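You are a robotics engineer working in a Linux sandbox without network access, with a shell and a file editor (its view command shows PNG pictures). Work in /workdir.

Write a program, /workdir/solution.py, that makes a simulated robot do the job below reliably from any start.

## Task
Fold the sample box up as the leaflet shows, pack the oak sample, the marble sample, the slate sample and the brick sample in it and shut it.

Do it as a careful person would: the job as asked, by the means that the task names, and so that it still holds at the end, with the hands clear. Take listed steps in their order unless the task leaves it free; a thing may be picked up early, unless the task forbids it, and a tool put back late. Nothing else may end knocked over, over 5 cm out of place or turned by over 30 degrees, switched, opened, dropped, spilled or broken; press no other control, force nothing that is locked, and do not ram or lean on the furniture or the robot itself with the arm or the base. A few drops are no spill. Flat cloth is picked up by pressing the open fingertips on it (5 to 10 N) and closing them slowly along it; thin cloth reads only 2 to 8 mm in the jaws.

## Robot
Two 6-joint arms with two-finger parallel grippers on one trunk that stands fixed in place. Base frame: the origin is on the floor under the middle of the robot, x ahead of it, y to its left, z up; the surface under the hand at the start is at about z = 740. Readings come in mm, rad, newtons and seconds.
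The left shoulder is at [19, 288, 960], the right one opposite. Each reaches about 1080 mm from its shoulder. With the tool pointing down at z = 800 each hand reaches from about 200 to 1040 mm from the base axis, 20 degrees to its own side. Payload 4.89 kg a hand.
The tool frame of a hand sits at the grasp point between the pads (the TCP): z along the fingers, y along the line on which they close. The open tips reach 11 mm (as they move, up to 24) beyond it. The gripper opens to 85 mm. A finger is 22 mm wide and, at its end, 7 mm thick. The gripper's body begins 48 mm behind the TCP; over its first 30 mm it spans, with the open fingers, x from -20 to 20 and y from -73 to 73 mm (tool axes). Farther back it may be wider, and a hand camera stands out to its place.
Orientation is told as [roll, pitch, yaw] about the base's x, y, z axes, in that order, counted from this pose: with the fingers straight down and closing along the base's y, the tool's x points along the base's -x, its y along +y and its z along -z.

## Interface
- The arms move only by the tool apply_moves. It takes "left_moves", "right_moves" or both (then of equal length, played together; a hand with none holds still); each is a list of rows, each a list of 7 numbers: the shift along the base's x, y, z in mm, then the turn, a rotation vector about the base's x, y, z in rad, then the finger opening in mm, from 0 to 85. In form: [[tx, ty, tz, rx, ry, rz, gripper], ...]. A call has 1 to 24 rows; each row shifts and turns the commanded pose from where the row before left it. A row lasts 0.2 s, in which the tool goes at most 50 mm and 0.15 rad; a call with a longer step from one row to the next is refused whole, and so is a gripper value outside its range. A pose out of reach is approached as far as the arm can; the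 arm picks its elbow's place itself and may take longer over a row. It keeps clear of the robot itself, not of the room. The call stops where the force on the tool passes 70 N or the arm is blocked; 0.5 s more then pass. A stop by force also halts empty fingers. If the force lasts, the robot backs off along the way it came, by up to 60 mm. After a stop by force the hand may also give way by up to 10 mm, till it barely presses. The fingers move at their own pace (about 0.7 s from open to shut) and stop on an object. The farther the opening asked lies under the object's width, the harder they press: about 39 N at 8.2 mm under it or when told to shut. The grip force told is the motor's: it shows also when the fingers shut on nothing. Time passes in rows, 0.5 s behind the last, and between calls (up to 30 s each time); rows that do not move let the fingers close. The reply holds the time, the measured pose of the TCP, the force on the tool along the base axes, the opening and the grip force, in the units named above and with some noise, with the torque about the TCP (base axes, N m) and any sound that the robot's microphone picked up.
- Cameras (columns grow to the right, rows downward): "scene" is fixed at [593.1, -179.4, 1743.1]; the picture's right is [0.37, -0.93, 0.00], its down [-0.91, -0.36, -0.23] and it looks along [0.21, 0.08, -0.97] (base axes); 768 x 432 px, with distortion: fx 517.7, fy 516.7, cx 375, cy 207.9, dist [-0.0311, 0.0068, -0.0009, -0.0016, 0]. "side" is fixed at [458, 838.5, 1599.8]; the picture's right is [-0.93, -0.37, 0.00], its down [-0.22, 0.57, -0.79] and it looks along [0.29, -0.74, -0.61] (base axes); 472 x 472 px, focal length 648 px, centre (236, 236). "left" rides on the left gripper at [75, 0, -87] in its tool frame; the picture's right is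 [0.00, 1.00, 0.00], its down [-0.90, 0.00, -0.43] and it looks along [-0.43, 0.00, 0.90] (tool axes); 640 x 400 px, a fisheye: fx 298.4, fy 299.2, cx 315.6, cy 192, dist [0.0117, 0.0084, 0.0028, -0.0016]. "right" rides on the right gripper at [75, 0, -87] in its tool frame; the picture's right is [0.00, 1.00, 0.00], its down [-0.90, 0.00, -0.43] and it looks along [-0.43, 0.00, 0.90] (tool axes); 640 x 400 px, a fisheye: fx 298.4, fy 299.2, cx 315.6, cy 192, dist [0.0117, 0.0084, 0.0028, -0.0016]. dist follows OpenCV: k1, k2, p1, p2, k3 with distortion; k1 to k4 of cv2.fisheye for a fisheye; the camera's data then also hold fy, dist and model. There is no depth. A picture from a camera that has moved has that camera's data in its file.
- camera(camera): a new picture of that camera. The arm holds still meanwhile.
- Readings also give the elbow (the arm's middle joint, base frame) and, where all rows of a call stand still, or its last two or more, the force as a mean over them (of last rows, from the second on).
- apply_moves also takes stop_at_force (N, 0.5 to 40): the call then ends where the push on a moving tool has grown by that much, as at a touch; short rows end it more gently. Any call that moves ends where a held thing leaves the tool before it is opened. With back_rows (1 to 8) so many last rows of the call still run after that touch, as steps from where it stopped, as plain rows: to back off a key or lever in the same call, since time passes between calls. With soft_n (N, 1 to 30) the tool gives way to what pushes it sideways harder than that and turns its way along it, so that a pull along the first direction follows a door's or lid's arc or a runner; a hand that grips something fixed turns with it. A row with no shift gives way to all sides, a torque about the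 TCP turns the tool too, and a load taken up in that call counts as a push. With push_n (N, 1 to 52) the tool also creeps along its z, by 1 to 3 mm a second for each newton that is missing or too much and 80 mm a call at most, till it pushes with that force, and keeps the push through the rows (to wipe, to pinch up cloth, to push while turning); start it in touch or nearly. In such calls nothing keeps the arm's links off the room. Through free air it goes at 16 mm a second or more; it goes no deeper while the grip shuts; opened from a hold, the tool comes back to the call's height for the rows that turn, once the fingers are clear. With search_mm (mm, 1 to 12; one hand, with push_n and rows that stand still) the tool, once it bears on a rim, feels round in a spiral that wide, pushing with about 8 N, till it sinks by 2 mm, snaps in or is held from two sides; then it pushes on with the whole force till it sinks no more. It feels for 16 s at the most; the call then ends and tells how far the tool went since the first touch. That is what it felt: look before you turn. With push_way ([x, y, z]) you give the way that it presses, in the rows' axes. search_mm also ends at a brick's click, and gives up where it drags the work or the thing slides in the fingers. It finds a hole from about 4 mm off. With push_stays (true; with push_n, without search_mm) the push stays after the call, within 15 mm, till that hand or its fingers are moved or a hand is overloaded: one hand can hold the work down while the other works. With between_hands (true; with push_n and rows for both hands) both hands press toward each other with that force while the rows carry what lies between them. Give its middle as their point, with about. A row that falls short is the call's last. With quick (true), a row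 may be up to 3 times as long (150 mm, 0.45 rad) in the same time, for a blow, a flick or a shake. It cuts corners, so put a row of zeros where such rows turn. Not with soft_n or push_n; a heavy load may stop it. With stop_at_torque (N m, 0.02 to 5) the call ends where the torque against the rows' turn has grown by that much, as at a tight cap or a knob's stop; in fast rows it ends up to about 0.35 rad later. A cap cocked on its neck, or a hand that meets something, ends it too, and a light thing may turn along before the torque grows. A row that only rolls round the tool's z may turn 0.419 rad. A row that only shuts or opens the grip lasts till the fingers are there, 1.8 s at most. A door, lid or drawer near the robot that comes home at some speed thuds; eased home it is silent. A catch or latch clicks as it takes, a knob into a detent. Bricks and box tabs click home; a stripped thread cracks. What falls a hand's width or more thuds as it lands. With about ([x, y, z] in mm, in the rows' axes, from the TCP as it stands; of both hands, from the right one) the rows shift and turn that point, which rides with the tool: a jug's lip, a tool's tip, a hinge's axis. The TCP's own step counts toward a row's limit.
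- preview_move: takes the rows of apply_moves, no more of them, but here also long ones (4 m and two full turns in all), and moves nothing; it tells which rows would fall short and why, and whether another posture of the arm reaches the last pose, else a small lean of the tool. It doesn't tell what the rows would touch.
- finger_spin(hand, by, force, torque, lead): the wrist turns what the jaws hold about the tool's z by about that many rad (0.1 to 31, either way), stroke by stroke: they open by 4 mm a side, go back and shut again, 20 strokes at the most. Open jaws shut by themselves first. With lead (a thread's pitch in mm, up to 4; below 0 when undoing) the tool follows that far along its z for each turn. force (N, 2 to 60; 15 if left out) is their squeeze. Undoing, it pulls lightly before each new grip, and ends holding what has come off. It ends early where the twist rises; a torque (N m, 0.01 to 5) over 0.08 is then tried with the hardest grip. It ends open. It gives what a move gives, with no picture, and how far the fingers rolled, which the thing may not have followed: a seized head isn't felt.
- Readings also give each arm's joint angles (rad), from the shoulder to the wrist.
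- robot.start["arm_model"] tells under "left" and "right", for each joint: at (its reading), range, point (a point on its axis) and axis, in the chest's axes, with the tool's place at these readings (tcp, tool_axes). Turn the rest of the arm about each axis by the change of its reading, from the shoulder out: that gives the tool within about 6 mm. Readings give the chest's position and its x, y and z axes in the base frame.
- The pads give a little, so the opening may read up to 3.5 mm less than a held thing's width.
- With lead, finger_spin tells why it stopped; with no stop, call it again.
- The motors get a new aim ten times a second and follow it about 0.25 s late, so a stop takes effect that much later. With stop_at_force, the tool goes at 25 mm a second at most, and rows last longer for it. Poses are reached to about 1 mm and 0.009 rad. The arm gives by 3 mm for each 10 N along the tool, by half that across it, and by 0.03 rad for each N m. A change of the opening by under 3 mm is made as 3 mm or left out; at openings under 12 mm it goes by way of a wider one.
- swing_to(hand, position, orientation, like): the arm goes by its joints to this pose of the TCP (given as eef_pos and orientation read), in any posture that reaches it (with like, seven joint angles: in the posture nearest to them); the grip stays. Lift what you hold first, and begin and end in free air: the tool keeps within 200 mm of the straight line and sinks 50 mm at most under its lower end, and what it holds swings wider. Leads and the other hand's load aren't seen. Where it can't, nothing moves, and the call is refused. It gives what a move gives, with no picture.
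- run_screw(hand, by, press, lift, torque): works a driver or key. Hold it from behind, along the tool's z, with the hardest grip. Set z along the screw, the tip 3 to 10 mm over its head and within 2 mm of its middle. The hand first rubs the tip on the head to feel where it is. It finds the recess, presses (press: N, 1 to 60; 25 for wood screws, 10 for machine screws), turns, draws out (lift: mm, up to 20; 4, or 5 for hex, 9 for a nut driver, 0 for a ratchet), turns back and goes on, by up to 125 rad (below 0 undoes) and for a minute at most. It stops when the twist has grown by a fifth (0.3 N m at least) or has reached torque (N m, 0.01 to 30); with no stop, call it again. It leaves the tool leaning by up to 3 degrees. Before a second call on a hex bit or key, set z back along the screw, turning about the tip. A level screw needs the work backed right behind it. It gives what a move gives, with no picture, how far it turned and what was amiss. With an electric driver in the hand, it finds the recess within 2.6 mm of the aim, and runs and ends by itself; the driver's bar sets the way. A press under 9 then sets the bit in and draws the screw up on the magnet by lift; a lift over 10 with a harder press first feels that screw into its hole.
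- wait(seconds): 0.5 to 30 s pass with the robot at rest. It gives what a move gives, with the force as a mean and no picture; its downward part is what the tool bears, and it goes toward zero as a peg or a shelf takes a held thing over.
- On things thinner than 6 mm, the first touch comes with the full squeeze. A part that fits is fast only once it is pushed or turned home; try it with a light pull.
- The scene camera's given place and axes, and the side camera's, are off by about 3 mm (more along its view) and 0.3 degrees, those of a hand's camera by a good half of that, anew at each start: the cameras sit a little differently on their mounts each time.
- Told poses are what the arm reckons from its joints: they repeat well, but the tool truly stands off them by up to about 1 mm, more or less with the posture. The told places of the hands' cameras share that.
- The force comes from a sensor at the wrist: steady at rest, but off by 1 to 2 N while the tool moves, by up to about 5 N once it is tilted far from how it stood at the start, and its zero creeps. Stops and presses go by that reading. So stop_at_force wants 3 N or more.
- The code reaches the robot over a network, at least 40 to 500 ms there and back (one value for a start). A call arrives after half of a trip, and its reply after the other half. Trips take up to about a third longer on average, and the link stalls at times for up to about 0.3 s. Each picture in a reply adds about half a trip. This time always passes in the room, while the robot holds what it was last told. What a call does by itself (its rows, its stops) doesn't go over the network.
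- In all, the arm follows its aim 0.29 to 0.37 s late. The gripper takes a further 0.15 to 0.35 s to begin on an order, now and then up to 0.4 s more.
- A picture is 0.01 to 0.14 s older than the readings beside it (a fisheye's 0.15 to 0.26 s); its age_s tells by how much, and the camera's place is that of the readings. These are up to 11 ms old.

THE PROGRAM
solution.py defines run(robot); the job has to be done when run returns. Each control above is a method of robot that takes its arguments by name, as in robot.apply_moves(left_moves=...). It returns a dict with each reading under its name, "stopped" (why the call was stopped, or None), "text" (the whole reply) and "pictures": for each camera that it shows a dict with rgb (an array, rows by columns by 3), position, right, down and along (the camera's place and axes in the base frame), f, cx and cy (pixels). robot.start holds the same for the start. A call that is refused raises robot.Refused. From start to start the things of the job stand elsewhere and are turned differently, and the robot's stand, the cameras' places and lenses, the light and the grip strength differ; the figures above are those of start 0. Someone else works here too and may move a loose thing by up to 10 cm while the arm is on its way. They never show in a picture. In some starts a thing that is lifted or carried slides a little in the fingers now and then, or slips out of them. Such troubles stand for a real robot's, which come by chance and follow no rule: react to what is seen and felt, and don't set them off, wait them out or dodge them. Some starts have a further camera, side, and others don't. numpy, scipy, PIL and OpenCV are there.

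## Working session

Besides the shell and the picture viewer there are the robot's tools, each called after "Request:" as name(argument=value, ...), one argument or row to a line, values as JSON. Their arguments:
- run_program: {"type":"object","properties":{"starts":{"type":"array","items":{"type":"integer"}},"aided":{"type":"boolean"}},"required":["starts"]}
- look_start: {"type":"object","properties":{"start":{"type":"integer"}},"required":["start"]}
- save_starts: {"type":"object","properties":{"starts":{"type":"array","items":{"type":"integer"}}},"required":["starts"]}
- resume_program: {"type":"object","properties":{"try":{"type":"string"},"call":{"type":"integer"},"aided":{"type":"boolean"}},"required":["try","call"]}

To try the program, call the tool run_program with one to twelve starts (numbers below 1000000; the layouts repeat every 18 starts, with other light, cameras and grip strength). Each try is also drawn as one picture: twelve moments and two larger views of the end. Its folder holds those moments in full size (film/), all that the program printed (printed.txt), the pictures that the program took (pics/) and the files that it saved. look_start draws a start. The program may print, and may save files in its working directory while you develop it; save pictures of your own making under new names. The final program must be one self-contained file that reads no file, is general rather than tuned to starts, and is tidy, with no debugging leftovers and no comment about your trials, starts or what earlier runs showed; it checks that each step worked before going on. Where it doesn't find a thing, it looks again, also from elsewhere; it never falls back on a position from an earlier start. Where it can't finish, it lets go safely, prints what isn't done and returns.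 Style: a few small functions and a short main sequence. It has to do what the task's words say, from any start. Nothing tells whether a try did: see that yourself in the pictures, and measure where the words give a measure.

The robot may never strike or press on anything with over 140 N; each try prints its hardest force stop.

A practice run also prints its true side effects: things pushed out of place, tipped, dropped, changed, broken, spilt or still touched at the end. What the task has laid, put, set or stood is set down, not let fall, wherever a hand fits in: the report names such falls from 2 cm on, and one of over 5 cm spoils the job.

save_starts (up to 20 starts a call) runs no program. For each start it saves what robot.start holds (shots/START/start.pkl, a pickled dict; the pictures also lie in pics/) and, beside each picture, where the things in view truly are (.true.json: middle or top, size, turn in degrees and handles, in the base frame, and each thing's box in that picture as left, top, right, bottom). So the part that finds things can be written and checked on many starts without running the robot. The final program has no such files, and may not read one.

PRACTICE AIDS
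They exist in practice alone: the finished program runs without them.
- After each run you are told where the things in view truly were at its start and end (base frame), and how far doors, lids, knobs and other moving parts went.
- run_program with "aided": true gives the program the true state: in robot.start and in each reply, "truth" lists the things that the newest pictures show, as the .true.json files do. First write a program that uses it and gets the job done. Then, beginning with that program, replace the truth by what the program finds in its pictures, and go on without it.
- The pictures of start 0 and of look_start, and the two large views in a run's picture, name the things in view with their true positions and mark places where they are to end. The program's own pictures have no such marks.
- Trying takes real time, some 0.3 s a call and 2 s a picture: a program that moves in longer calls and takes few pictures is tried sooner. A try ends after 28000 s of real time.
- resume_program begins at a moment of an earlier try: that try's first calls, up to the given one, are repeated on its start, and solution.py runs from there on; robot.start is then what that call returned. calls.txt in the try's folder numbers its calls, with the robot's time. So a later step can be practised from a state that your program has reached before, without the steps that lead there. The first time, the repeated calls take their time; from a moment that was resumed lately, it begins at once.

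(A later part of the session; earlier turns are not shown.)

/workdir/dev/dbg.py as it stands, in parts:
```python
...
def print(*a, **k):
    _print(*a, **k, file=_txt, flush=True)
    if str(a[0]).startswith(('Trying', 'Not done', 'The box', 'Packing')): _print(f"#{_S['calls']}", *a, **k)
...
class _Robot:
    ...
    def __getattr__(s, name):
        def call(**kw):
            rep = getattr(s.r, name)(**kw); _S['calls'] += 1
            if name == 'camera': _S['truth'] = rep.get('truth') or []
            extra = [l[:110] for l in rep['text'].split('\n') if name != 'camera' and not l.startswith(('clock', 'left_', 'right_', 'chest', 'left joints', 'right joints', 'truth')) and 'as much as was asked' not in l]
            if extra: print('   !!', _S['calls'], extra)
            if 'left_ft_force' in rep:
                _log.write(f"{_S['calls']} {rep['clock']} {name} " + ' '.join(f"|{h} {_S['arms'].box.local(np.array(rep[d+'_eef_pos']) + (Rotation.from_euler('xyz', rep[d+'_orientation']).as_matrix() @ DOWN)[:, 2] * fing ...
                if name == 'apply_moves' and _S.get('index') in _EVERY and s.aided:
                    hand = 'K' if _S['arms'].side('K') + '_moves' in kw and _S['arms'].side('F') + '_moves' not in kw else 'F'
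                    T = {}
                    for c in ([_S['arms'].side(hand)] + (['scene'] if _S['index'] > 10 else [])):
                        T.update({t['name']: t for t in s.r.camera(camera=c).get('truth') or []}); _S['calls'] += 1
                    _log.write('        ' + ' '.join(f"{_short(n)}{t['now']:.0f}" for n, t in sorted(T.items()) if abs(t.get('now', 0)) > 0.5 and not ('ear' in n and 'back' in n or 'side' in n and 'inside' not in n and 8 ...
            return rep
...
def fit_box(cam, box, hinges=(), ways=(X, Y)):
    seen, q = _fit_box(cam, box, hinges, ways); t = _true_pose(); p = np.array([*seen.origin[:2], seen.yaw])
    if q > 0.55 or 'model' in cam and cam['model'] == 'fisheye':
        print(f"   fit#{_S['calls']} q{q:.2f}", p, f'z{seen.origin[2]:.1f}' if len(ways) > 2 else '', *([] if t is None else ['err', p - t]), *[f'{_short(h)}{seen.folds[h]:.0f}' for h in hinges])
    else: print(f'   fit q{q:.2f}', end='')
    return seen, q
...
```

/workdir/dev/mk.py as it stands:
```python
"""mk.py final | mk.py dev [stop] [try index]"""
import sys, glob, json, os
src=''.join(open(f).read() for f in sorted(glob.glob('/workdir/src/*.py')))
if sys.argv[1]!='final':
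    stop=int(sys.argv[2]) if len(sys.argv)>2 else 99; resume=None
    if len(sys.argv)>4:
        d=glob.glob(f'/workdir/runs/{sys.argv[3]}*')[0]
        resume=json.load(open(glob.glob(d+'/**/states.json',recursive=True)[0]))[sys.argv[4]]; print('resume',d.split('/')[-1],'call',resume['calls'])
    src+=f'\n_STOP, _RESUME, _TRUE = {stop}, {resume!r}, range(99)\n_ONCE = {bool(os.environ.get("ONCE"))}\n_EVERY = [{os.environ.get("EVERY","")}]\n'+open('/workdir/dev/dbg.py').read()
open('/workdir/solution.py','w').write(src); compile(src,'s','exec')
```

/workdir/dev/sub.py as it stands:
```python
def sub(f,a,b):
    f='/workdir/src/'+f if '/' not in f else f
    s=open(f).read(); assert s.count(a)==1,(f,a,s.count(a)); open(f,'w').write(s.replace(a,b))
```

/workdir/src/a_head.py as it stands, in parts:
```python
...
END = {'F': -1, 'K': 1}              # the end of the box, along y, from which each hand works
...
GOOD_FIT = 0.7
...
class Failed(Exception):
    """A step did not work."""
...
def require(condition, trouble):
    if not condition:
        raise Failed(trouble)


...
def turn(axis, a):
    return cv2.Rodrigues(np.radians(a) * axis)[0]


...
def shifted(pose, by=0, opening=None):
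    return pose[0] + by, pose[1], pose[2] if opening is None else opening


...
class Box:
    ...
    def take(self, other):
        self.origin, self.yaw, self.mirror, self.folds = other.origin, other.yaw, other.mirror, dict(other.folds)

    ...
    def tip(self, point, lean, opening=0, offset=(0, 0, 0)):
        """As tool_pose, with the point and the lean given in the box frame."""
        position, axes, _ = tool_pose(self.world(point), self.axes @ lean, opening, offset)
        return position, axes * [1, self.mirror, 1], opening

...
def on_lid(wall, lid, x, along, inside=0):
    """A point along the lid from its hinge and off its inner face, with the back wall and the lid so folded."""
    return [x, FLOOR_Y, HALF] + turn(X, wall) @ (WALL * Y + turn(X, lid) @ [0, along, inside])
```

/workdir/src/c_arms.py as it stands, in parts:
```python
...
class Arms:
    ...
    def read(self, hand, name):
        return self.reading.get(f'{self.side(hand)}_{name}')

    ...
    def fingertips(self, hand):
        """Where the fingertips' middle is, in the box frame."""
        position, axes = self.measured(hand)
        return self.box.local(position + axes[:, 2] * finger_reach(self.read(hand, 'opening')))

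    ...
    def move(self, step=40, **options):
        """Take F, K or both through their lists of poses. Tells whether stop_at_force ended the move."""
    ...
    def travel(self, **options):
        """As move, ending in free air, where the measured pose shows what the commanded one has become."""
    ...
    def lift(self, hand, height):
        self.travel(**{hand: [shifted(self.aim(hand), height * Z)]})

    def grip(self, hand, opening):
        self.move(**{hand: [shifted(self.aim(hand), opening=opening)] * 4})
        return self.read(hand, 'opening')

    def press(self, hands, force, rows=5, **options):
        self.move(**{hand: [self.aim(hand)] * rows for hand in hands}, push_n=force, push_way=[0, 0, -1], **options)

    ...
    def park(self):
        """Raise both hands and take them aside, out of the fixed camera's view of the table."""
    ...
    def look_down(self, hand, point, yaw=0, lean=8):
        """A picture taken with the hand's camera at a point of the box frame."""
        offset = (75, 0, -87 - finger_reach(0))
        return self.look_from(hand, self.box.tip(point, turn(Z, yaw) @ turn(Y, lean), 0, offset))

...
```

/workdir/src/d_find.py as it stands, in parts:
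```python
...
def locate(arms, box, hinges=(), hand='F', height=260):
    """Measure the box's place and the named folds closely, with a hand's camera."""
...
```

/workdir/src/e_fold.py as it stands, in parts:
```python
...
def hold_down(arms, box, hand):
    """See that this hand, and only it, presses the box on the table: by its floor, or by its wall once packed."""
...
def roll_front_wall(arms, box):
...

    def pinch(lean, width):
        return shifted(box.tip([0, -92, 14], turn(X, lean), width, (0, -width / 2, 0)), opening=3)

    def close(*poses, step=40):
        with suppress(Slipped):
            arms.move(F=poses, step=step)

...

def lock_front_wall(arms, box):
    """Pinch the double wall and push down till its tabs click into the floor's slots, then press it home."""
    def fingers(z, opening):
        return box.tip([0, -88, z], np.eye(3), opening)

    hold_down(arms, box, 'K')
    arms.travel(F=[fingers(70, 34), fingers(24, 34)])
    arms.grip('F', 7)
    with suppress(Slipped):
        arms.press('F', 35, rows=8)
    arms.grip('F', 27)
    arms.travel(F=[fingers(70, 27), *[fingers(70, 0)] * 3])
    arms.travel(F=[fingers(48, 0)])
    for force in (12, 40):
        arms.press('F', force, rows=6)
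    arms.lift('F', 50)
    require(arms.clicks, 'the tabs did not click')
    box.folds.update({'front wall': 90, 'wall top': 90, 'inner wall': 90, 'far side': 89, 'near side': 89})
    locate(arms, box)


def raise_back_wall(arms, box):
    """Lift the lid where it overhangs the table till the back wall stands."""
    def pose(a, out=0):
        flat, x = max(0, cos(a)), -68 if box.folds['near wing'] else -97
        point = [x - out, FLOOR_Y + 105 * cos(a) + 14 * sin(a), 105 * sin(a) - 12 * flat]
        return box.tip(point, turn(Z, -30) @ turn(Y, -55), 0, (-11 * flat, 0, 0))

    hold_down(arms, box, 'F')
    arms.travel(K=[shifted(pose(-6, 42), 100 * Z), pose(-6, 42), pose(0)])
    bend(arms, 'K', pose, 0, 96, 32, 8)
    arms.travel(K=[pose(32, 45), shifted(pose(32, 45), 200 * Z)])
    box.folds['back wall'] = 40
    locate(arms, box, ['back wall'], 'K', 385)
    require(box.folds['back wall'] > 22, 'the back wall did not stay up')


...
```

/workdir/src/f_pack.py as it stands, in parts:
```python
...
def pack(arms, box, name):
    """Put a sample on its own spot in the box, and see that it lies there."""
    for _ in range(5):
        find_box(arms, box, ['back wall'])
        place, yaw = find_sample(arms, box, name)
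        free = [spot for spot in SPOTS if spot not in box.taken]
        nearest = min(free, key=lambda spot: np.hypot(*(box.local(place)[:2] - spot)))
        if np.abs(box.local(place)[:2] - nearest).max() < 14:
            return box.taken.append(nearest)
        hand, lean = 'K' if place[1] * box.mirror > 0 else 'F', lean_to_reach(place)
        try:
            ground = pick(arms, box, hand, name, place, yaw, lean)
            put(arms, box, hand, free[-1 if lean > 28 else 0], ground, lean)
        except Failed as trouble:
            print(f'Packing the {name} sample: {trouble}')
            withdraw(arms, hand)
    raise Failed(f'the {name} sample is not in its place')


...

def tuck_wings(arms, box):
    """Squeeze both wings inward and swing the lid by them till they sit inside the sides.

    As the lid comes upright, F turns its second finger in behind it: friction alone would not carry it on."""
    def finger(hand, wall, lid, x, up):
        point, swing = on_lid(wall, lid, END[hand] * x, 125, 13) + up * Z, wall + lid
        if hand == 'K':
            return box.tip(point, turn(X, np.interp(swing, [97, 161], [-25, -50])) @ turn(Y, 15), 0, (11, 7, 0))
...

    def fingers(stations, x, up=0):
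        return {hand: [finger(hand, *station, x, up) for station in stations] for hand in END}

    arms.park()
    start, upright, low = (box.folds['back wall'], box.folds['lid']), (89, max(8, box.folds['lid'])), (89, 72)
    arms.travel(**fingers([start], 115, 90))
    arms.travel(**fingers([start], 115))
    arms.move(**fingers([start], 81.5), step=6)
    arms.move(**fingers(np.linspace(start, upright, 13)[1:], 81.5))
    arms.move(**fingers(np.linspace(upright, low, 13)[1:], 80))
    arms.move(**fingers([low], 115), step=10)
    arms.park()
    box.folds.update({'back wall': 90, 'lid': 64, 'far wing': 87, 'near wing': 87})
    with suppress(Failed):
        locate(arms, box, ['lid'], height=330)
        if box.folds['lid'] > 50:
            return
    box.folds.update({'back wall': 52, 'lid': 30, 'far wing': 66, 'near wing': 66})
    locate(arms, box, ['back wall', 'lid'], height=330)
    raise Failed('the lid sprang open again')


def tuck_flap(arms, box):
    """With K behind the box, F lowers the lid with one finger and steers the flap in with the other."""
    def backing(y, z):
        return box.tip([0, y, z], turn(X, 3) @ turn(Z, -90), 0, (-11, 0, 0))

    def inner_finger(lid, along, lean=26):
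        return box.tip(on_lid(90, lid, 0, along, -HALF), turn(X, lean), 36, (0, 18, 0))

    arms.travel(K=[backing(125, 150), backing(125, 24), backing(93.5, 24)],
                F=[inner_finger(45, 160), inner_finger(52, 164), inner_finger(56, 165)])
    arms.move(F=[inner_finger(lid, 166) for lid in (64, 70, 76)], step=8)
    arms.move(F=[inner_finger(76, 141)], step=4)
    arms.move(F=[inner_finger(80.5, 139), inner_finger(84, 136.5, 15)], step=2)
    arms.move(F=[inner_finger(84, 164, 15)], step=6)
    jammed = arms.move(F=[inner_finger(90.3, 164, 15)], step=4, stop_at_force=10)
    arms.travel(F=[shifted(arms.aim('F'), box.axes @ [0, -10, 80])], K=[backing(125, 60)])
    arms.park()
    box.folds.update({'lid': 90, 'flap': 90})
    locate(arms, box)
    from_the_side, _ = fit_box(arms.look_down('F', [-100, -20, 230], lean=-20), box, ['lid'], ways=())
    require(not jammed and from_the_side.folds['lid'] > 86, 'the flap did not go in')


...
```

```bash
cd /workdir && python3 - <<'EOF'
import sys; sys.path.insert(0,'dev')
from sub import sub
s=open('src/f_pack.py').read()
a=s.index('def tuck_wings'); b=s.index("def tuck_flap")
s=s[:a]+'''def tuck_wings(arms, box):
    """Squeeze both wings inward and swing the lid by them till they sit inside the sides.

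    As the lid comes upright, F turns its second finger in behind it: friction alone would not carry it on."""
    def finger(hand, wall, lid, x, inside, up):
        point, swing = on_lid(wall, lid, END[hand] * x, 125, inside) + up * Z, wall + lid
        if hand == 'K':
            tilt = np.interp(swing, [97, 161], [-25, -50])
            return box.tip(point, turn(X, tilt) @ turn(Y, 15) @ turn(Z, 10), 0, (11, 7, 0))
        tilt, spin = np.interp(swing, [40, 85, 161], [20, 0, 10]), np.interp(swing, [55, 85], [12, -35])
        return box.tip(point, turn(X, tilt) @ turn(Y, -25) @ turn(Z, spin), 26, (-11, -13, 0))

    def fingers(stations, x, inside, up=0):
        return {hand: [finger(hand, *station, x, inside, up) for station in stations] for hand in END}

    arms.park()
    start, upright, low = (box.folds['back wall'], box.folds['lid']), (89, max(8, box.folds['lid'])), (89, 71)
    arms.travel(**fingers([start], 115, 13, 90))
    arms.travel(**fingers([start], 115, 13))
    arms.move(**fingers([start], 81.5, 13), step=6)
    arms.move(**fingers(np.linspace(start, upright, 13)[1:], 81.5, 13))
    arms.move(**fingers(np.linspace(upright, low, 13)[1:], 78.5, 19))
    arms.move(**fingers([low], 115, 19), step=10)
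    arms.park()
    box.folds.update({'back wall': 90, 'lid': 64, 'far wing': 87, 'near wing': 87})
    seen, quality = fit_box(arms.look_down('F', [30, -40, 330]), box, ['lid'])
    if quality > GOOD_FIT and seen.folds['lid'] > 50:
        return box.take(seen)
    box.folds.update({'back wall': 42, 'lid': 15, 'far wing': 66, 'near wing': 66})
    arms.park()
    locate(arms, box, ['back wall', 'lid'], 'K', 385)
    raise Failed('the lid sprang open again')


'''+s[b:]
open('src/f_pack.py','w').write(s)

sub('e_fold.py','''    def pinch(lean, width):
        return shifted(box.tip([0, -92, 14], turn(X, lean), width, (0, -width / 2, 0)), opening=3)
''','''    def pinch(y, lean, width):
        return shifted(box.tip([0, y, 14], turn(X, lean), width, (0, -width / 2, 0)), opening=3)
''')
sub('e_fold.py','''    for _ in range(5):
        close(*[pinch(0, 20)] * 4)
        close(pinch(6, 18), pinch(13, 15), step=0.8)
        close(pinch(0, 10), step=1)
        rolled = 6.5 < arms.read('F', 'opening') < 11 and arms.fingertips('F')[2] < 30
        if rolled:
            break
        arms.grip('F', round(arms.read('F', 'opening') + 3))
    arms.grip('F', 27)
    arms.lift('F', 70)
    require(rolled, 'the inner wall did not roll in')
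''','''    for y in np.linspace(-92.7, -95.2, 6):
        close(*[pinch(y, 0, 20)] * 4)
        close(pinch(y, 6, 18), pinch(y, 13, 15), step=0.8)
        close(pinch(y, 0, 10), step=1)
        rolled = 6.5 < arms.read('F', 'opening') < 11 and arms.fingertips('F')[2] < 30
        if rolled:
            with suppress(Slipped):
                arms.press('F', 42, rows=8)
            break
        arms.grip('F', round(arms.read('F', 'opening') + 3))
    arms.grip('F', 27)
    arms.lift('F', 70)
    box.folds.update({'front wall': 90, 'wall top': 90, 'inner wall': 90, 'far side': 89, 'near side': 89})
    seen, _ = fit_box(arms.look_down('F', [30, -60, 260]), box, ['front wall'], ways=())
    require(rolled and seen.folds['front wall'] > 72, 'the inner wall did not roll in')
''')
s=open('src/e_fold.py').read()
a=s.index('def lock_front_wall'); b=s.index("def raise_back_wall")
s=s[:a]+'''def lock_front_wall(arms, box):
    """Press the double wall home, so that its tabs sit in the floor's slots."""
    hold_down(arms, box, 'K')
    arms.travel(F=[box.tip([0, -88, z], np.eye(3)) for z in (70, 48)])
    for force in (12, 40 if arms.clicks else 50):
        arms.press('F', force, rows=6)
    arms.lift('F', 50)
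    require(arms.clicks, 'the tabs did not click')
    locate(arms, box)


'''+s[b:]
open('src/e_fold.py','w').write(s)
EOF
python3 dev/mk.py dev 9 044_start29 7; python3 - <<'EOF'
import re,glob
for f in sorted(glob.glob('/workdir/runs/04[14]_start*/log.txt')):
    out=[]
    for l in open(f):
        if l.startswith('[1]'): break
        for m in re.finditer(r'fit#(\d+) q(\S+) \[([^\]]*)\]\s+(z\S+)?\s*err \[([^\]]*)\]',l):
            if float(m.group(2))>0.8:
                p=[float(x) for x in m.group(3).split()]; e=[float(x) for x in m.group(5).split()]
                t=tuple(round(a-b) for a,b in zip(p,e))
                if not out or out[-1][1]!=t: out.append((m.group(1),t))
    print(f.split('/')[-2],out[:8])
EOF
```

```text
resume 044_start29 call 115
041_start1 [('2', (745, 73, 24)), ('16', (710, -60, 6)), ('25', (651, -74, 2)), ('37', (650, -74, 2))]
041_start11 [('2', (795, -60, 19)), ('13', (731, -75, 6)), ('19', (706, -76, -1))]
041_start14 [('2', (736, -139, 5)), ('14', (634, 66, 4)), ('20', (663, 76, 0)), ('23', (664, 76, 0)), ('26', (663, 76, 0)), ('40', (644, 76, 0))]
041_start9 [('2', (784, -67, 24)), ('13', (708, -79, 0))]
044_start19 [('4', (745, 73, 24)), ('19', (693, -61, 5)), ('27', (654, -76, 0)), ('51', (644, -76, 0))]
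044_start20 [('4', (731, -86, 1)), ('18', (656, -77, 0)), ('42', (644, -77, 0))]
044_start26 [('4', (757, -14, 20)), ('18', (682, -71, 5)), ('26', (652, -76, -1)), ('50', (644, -76, 0))]
044_start27 [('4', (784, -67, 24)), ('18', (714, -76, 0)), ('42', (693, -76, 0))]
044_start29 [('4', (795, -60, 19)), ('18', (735, -76, 6)), ('26', (710, -76, -1)), ('50', (694, -75, 0))]
044_start30 [('4', (776, -40, 16)), ('18', (704, -74, -1)), ('42', (693, -76, 0))]
```

Request:
resume_program(
  try="044_start29",
  call=115,
  aided=true,
)

```text
start 29: the program ran to its end; ended at 309 s after 23 calls; force stops 0; side effects: sample box is still touched; picture: runs/047_start29/film.png
truly, at the start (base frame, mm): sample box middle [795.0, -60.0, 741.0], turned 19.0 degrees; oak sample middle [989.0, -160.0, 753.0], turned 92.0 degrees; sample box inside top [794.0, -58.0, 743.0], turned 19.0 degrees; marble sample middle [990.0, -81.0, 753.0], turned 85.0 degrees; slate sample middle [990.0, -2.0, 753.0], turned 87.0 degrees; brick sample middle [991.0, 77.0, 753.0], turned 94.0 degrees; sample box left lid wing middle [631.0, 116.0, 741.0], turned to 0.0 degrees (shut 90.0, open 0.0); sample box left front ear middle [732.0, -201.0, 741.0], turned to 0.0 degrees (shut 90.0, open 0.0); sample box lid flap middle [689.0, 241.0, 741.0], turned to 0.0 degrees (shut 90.0, open 0.0); sample box lid middle [723.0, 145.0, 741.0], turned to -0.0 degrees (shut 90.0, open 0.0); sample box inner wall middle [846.0, -207.0, 741.0], turned to 0.0 degrees (shut 90.0, open 0.0); sample box wall top middle [839.0, -186.0, 741.0], turned to 0.0 degrees (shut 90.0, open 0.0); sample box left back ear middle [658.0, 10.0, 741.0], turned to 0.0 degrees (shut 90.0, open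 0.0); sample box front wall middle [831.0, -165.0, 741.0], turned to -0.0 degrees (shut 90.0, open 0.0); sample box left side middle [694.0, -95.0, 741.0], turned to 0.0 degrees (shut 90.0, open 0.0); sample box back wall middle [758.0, 45.0, 741.0], turned to -0.0 degrees (shut 90.0, open 0.0)
truly, at the end (base frame, mm): sample box middle [690.0, -74.0, 741.0], turned 0.0 degrees; oak sample middle [989.0, -160.0, 753.0], turned 92.0 degrees; sample box inside top [690.0, -72.0, 743.0], turned 0.0 degrees; marble sample middle [990.0, -81.0, 753.0], turned 85.0 degrees; slate sample middle [990.0, -2.0, 753.0], turned 87.0 degrees; brick sample middle [991.0, 77.0, 753.0], turned 94.0 degrees; sample box back wall middle [689.0, 37.0, 741.0], turned to 0.0 degrees (shut 90.0, open 0.0); sample box right side middle [777.0, -74.0, 761.0], turned to 89.5 degrees (shut 90.0, open 0.0); sample box right back ear middle [781.0, 36.0, 761.0], turned to -12.0 degrees (shut 90.0, open 0.0); sample box left side middle [603.0, -75.0, 761.0], turned to 89.5 degrees (shut 90.0, open 0.0); sample box left back ear middle [594.0, 34.0, 761.0], turned to -22.8 degrees (shut 90.0, open 0.0); sample box inner wall middle [691.0, -159.0, 761.0], turned to 86.2 degrees (shut 90.0, open 0.0); sample box wall top middle [691.0, -163.0, 780.0], turned to 92.8 degrees (shut 90.0, open 0.0); sample box front wall middle [691.0, -166.0, 761.0], turned to 89.2 degrees (shut 90.0, open 0.0); sample box right front ear middle [753.0, -162.0, 761.0], turned to 89.5 degrees (shut 90.0, open 0.0); sample box left front ear middle [628.0, -163.0, 761.0], turned to 89.5 degrees (shut 90.0, open 0.0)
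truly, parts that move: sample box left lid wing turns from 90 (shut) to 0 (open) degrees: 0 at the start, 0 to 0 on the way, -0 at the end; sample box left front ear turns from 90 (shut) to 0 (open) degrees: 0 at the start, -45.7 to 150.5 on the way, 89.5 at the end; sample box lid flap turns from 90 (shut) to 0 (open) degrees: 0 at the start, 0 to 0 on the way, 0 at the end; sample box lid turns from 90 (shut) to 0 (open) degrees: -0 at the start, -0 to -0 on the way, -0 at the end; sample box inner wall turns from 90 (shut) to 0 (open) degrees: 0 at the start, 0 to 109.9 on the way, 86.2 at the end; sample box wall top turns from 90 (shut) to 0 (open) degrees: 0 at the start, 0 to 92.8 on the way, 92.8 at the end; sample box left back ear turns from 90 (shut) to 0 (open) degrees: 0 at the start, -45.7 to 0 on the way, -22.8 at the end; sample box front wall turns from 90 (shut) to 0 (open) degrees: -0 at the start, -0.1 to 91.8 on the way, 89.2 at the end
#138 The box is folded, packed and shut.
```

```bash
cd /workdir && d=$(ls -d runs/047*); sed 's/|K.*g0.0//; s/apply_moves//' $d/moves.txt | cut -c1-170 | tail -n +8; cat $d/log.txt | cut -c1-200
```

```text
122 283.8  |F [ -0.3 -81.7  17.4] F[-0.1 -0.7  3.1] g24.8  
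123 285.5  |F [ -0.3 -84.4  17.3] F[-1.  -8.7  6.3] g18.4  
124 288.5  |F [ -0.6 -86.5  18.3] F[-1.1 -0.4  5.4] g13.2  
125 290.0  |F [ -0.4 -88.6  17.1] F[-2.4 -4.   5.1] g9.2  
126 292.4  |F [ -0.6 -88.4  16.7] F[-12.2  -6.8  40.4] g9.2  
127 295.3  |F [ -0.3 -88.5  17.2] F[-0.2 -0.4  0.1] g27.2  
128 296.5  |F [ -0.3 -87.3  69.1] F[-0.2 -0.6 -0.3] g27.2  
129 298.4  |F [ 88.2 -60.5 139.7] F[-0.3 -0.6 -0.7] g0.0  
[8] lock the front wall
132 300.8  |F [ -0.2 -88.8  47.9] F[-0.3 -0.6  0. ] g0.0  
133 302.8  |F [ -0.6 -88.1  42.3] F[-3.4  0.5 12.3] g0.0  ['heard: click, click']
134 304.8  |F [ -0.4 -86.9  40.9] F[-15.8  -0.4  50.9] g0.0  
135 306.0  |F [ -0.5 -89.   67.3] F[-0.1  0.   0. ] g0.0  
136 308.0  |F [ 88.9 -39.7 139.8] F[-0.  -0.6  0. ] g0.0  
[7] roll the inner wall in #115 t272
   fit#130 q0.87 [690.5 -73.9   0. ]  err [0.3 0.1 0. ] fw91
     true [690.2 -74.    0. ] fw89 in102 Lbe-23 Lfe90 Ls89 Rbe-12 Rfe90 Rs88 top77
[8] lock the front wall #131 t298
   !! 133 ['heard: click, click']
   fit#137 q0.89 [689.6 -73.3   0.2]  err [-0.8  0.9 -0.1]
     true [690.4 -74.2   0.3] fw89 in86 Lbe-23 Lfe90 Ls90 Rbe-12 Rfe90 Rs90 top93
The box is folded, packed and shut.
```

```bash
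cd /workdir && python3 - <<'EOF'
import sys; sys.path.insert(0,'dev')
from sub import sub
sub('e_fold.py','(0, -width / 2, 0)), opening=3)','(0, -width / 2, 0)), opening=5)')
sub('e_fold.py',"arms.press('F', 42, rows=8)","arms.press('F', 48, rows=8)")
EOF
python3 dev/mk.py dev 9 044_start29 7
```

```text
resume 044_start29 call 115
```

Request:
resume_program(
  try="044_start29",
  call=115,
  aided=true,
)

```text
start 29: the program ran to its end; ended at 311 s after 23 calls; force stops 0; side effects: sample box is still touched; picture: runs/048_start29/film.png
truly, at the start (base frame, mm): sample box middle [795.0, -60.0, 741.0], turned 19.0 degrees; oak sample middle [989.0, -160.0, 753.0], turned 92.0 degrees; sample box inside top [794.0, -58.0, 743.0], turned 19.0 degrees; marble sample middle [990.0, -81.0, 753.0], turned 85.0 degrees; slate sample middle [990.0, -2.0, 753.0], turned 87.0 degrees; brick sample middle [991.0, 77.0, 753.0], turned 94.0 degrees; sample box left lid wing middle [631.0, 116.0, 741.0], turned to 0.0 degrees (shut 90.0, open 0.0); sample box left front ear middle [732.0, -201.0, 741.0], turned to 0.0 degrees (shut 90.0, open 0.0); sample box lid flap middle [689.0, 241.0, 741.0], turned to 0.0 degrees (shut 90.0, open 0.0); sample box lid middle [723.0, 145.0, 741.0], turned to -0.0 degrees (shut 90.0, open 0.0); sample box inner wall middle [846.0, -207.0, 741.0], turned to 0.0 degrees (shut 90.0, open 0.0); sample box wall top middle [839.0, -186.0, 741.0], turned to 0.0 degrees (shut 90.0, open 0.0); sample box left back ear middle [658.0, 10.0, 741.0], turned to 0.0 degrees (shut 90.0, open 0.0); sample box front wall middle [831.0, -165.0, 741.0], turned to -0.0 degrees (shut 90.0, open 0.0); sample box left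 side middle [694.0, -95.0, 741.0], turned to 0.0 degrees (shut 90.0, open 0.0); sample box back wall middle [758.0, 45.0, 741.0], turned to -0.0 degrees (shut 90.0, open 0.0)
truly, at the end (base frame, mm): sample box middle [690.0, -74.0, 741.0], turned 0.0 degrees; oak sample middle [989.0, -160.0, 753.0], turned 92.0 degrees; sample box inside top [690.0, -72.0, 743.0], turned 0.0 degrees; marble sample middle [990.0, -81.0, 753.0], turned 85.0 degrees; slate sample middle [990.0, -2.0, 753.0], turned 87.0 degrees; brick sample middle [991.0, 77.0, 753.0], turned 94.0 degrees; sample box back wall middle [689.0, 37.0, 741.0], turned to 0.0 degrees (shut 90.0, open 0.0); sample box right side middle [777.0, -74.0, 761.0], turned to 89.3 degrees (shut 90.0, open 0.0); sample box right back ear middle [781.0, 36.0, 761.0], turned to -12.0 degrees (shut 90.0, open 0.0); sample box left side middle [603.0, -74.0, 761.0], turned to 89.3 degrees (shut 90.0, open 0.0); sample box left back ear middle [594.0, 34.0, 761.0], turned to -22.8 degrees (shut 90.0, open 0.0); sample box inner wall middle [690.0, -159.0, 761.0], turned to 87.2 degrees (shut 90.0, open 0.0); sample box wall top middle [690.0, -163.0, 780.0], turned to 91.7 degrees (shut 90.0, open 0.0); sample box front wall middle [690.0, -166.0, 761.0], turned to 89.2 degrees (shut 90.0, open 0.0); sample box right front ear middle [753.0, -162.0, 761.0], turned to 89.5 degrees (shut 90.0, open 0.0); sample box left front ear middle [628.0, -163.0, 761.0], turned to 89.5 degrees (shut 90.0, open 0.0)
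truly, parts that move: sample box left lid wing turns from 90 (shut) to 0 (open) degrees: 0 at the start, 0 to 0 on the way, 0 at the end; sample box left front ear turns from 90 (shut) to 0 (open) degrees: 0 at the start, 0 to 90 on the way, 89.5 at the end; sample box lid flap turns from 90 (shut) to 0 (open) degrees: 0 at the start, 0 to 0 on the way, 0 at the end; sample box lid turns from 90 (shut) to 0 (open) degrees: -0 at the start, -0 to -0 on the way, -0 at the end; sample box inner wall turns from 90 (shut) to 0 (open) degrees: 0 at the start, 0 to 109.6 on the way, 87.2 at the end; sample box wall top turns from 90 (shut) to 0 (open) degrees: 0 at the start, 0 to 92.4 on the way, 91.7 at the end; sample box left back ear turns from 90 (shut) to 0 (open) degrees: 0 at the start, -22.8 to 0 on the way, -22.8 at the end; sample box front wall turns from 90 (shut) to 0 (open) degrees: -0 at the start, -0 to 90.6 on the way, 89.2 at the end
#138 The box is folded, packed and shut.
```

```bash
cd /workdir && d=$(ls -d runs/* | tail -1); echo $d; sed 's/|K.*g0.0//; s/apply_moves//' $d/moves.txt | cut -c1-170 | tail -n +9; cat $d/log.txt | cut -c1-200
```

```text
runs/048_start29
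123 285.5  |F [ -0.2 -84.4  17.3] F[-2.1 -8.5  7.6] g18.0  
124 288.5  |F [ -0.3 -86.7  18.6] F[1.9 0.6 5.6] g13.2  
125 290.7  |F [ -0.2 -88.4  17.2] F[-2.  -4.   7.6] g9.2  
126 293.1  |F [  2.  -88.4   2.6] F[-4.2 -5.7 34.8] g9.2  ['heard: click, click']
127 296.6  |F [  2.2 -88.6   3.3] F[-0.5 -0.2  0.3] g27.2  
128 297.8  |F [ -0.5 -87.8  56.5] F[-0.  -0.5 -0.5] g27.2  
129 299.8  |F [ 88.4 -60.5 139.1] F[-0.3 -0.5 -0.3] g0.0  
[8] lock the front wall
132 302.3  |F [  0.1 -87.7  47.5] F[-0.3 -0.2  0.3] g0.0  
133 304.3  |F [ -0.5 -87.7  42. ] F[-5.5 -0.7 11. ] g0.0  
134 306.3  |F [ -0.2 -86.8  41. ] F[-12.2   0.7  39.9] g0.0  
135 307.5  |F [  0.2 -87.8  73. ] F[-0.2 -0.3 -0.2] g0.0  
136 309.6  |F [ 88.2 -40.7 138.8] F[-0.  -0.6  0.2] g0.0  
[7] roll the inner wall in #115 t272
   !! 126 ['heard: click, click']
   fit#130 q0.86 [690.5 -73.9   0. ]  err [0.3 0.1 0. ] fw91
     true [690.2 -74.    0. ] fw89 in97 Lbe-23 Lfe90 Ls89 Rbe-12 Rfe90 Rs88 top81
[8] lock the front wall #131 t300
   fit#137 q0.89 [690.2 -72.6   0.2]  err [0.  1.4 0.2]
     true [690.2 -74.    0. ] fw89 in87 Lbe-23 Lfe90 Ls89 Rbe-12 Rfe90 Rs89 top92
The box is folded, packed and shut.
```

```bash
cd /workdir && python3 dev/mk.py dev
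```

```text
(no output)
```

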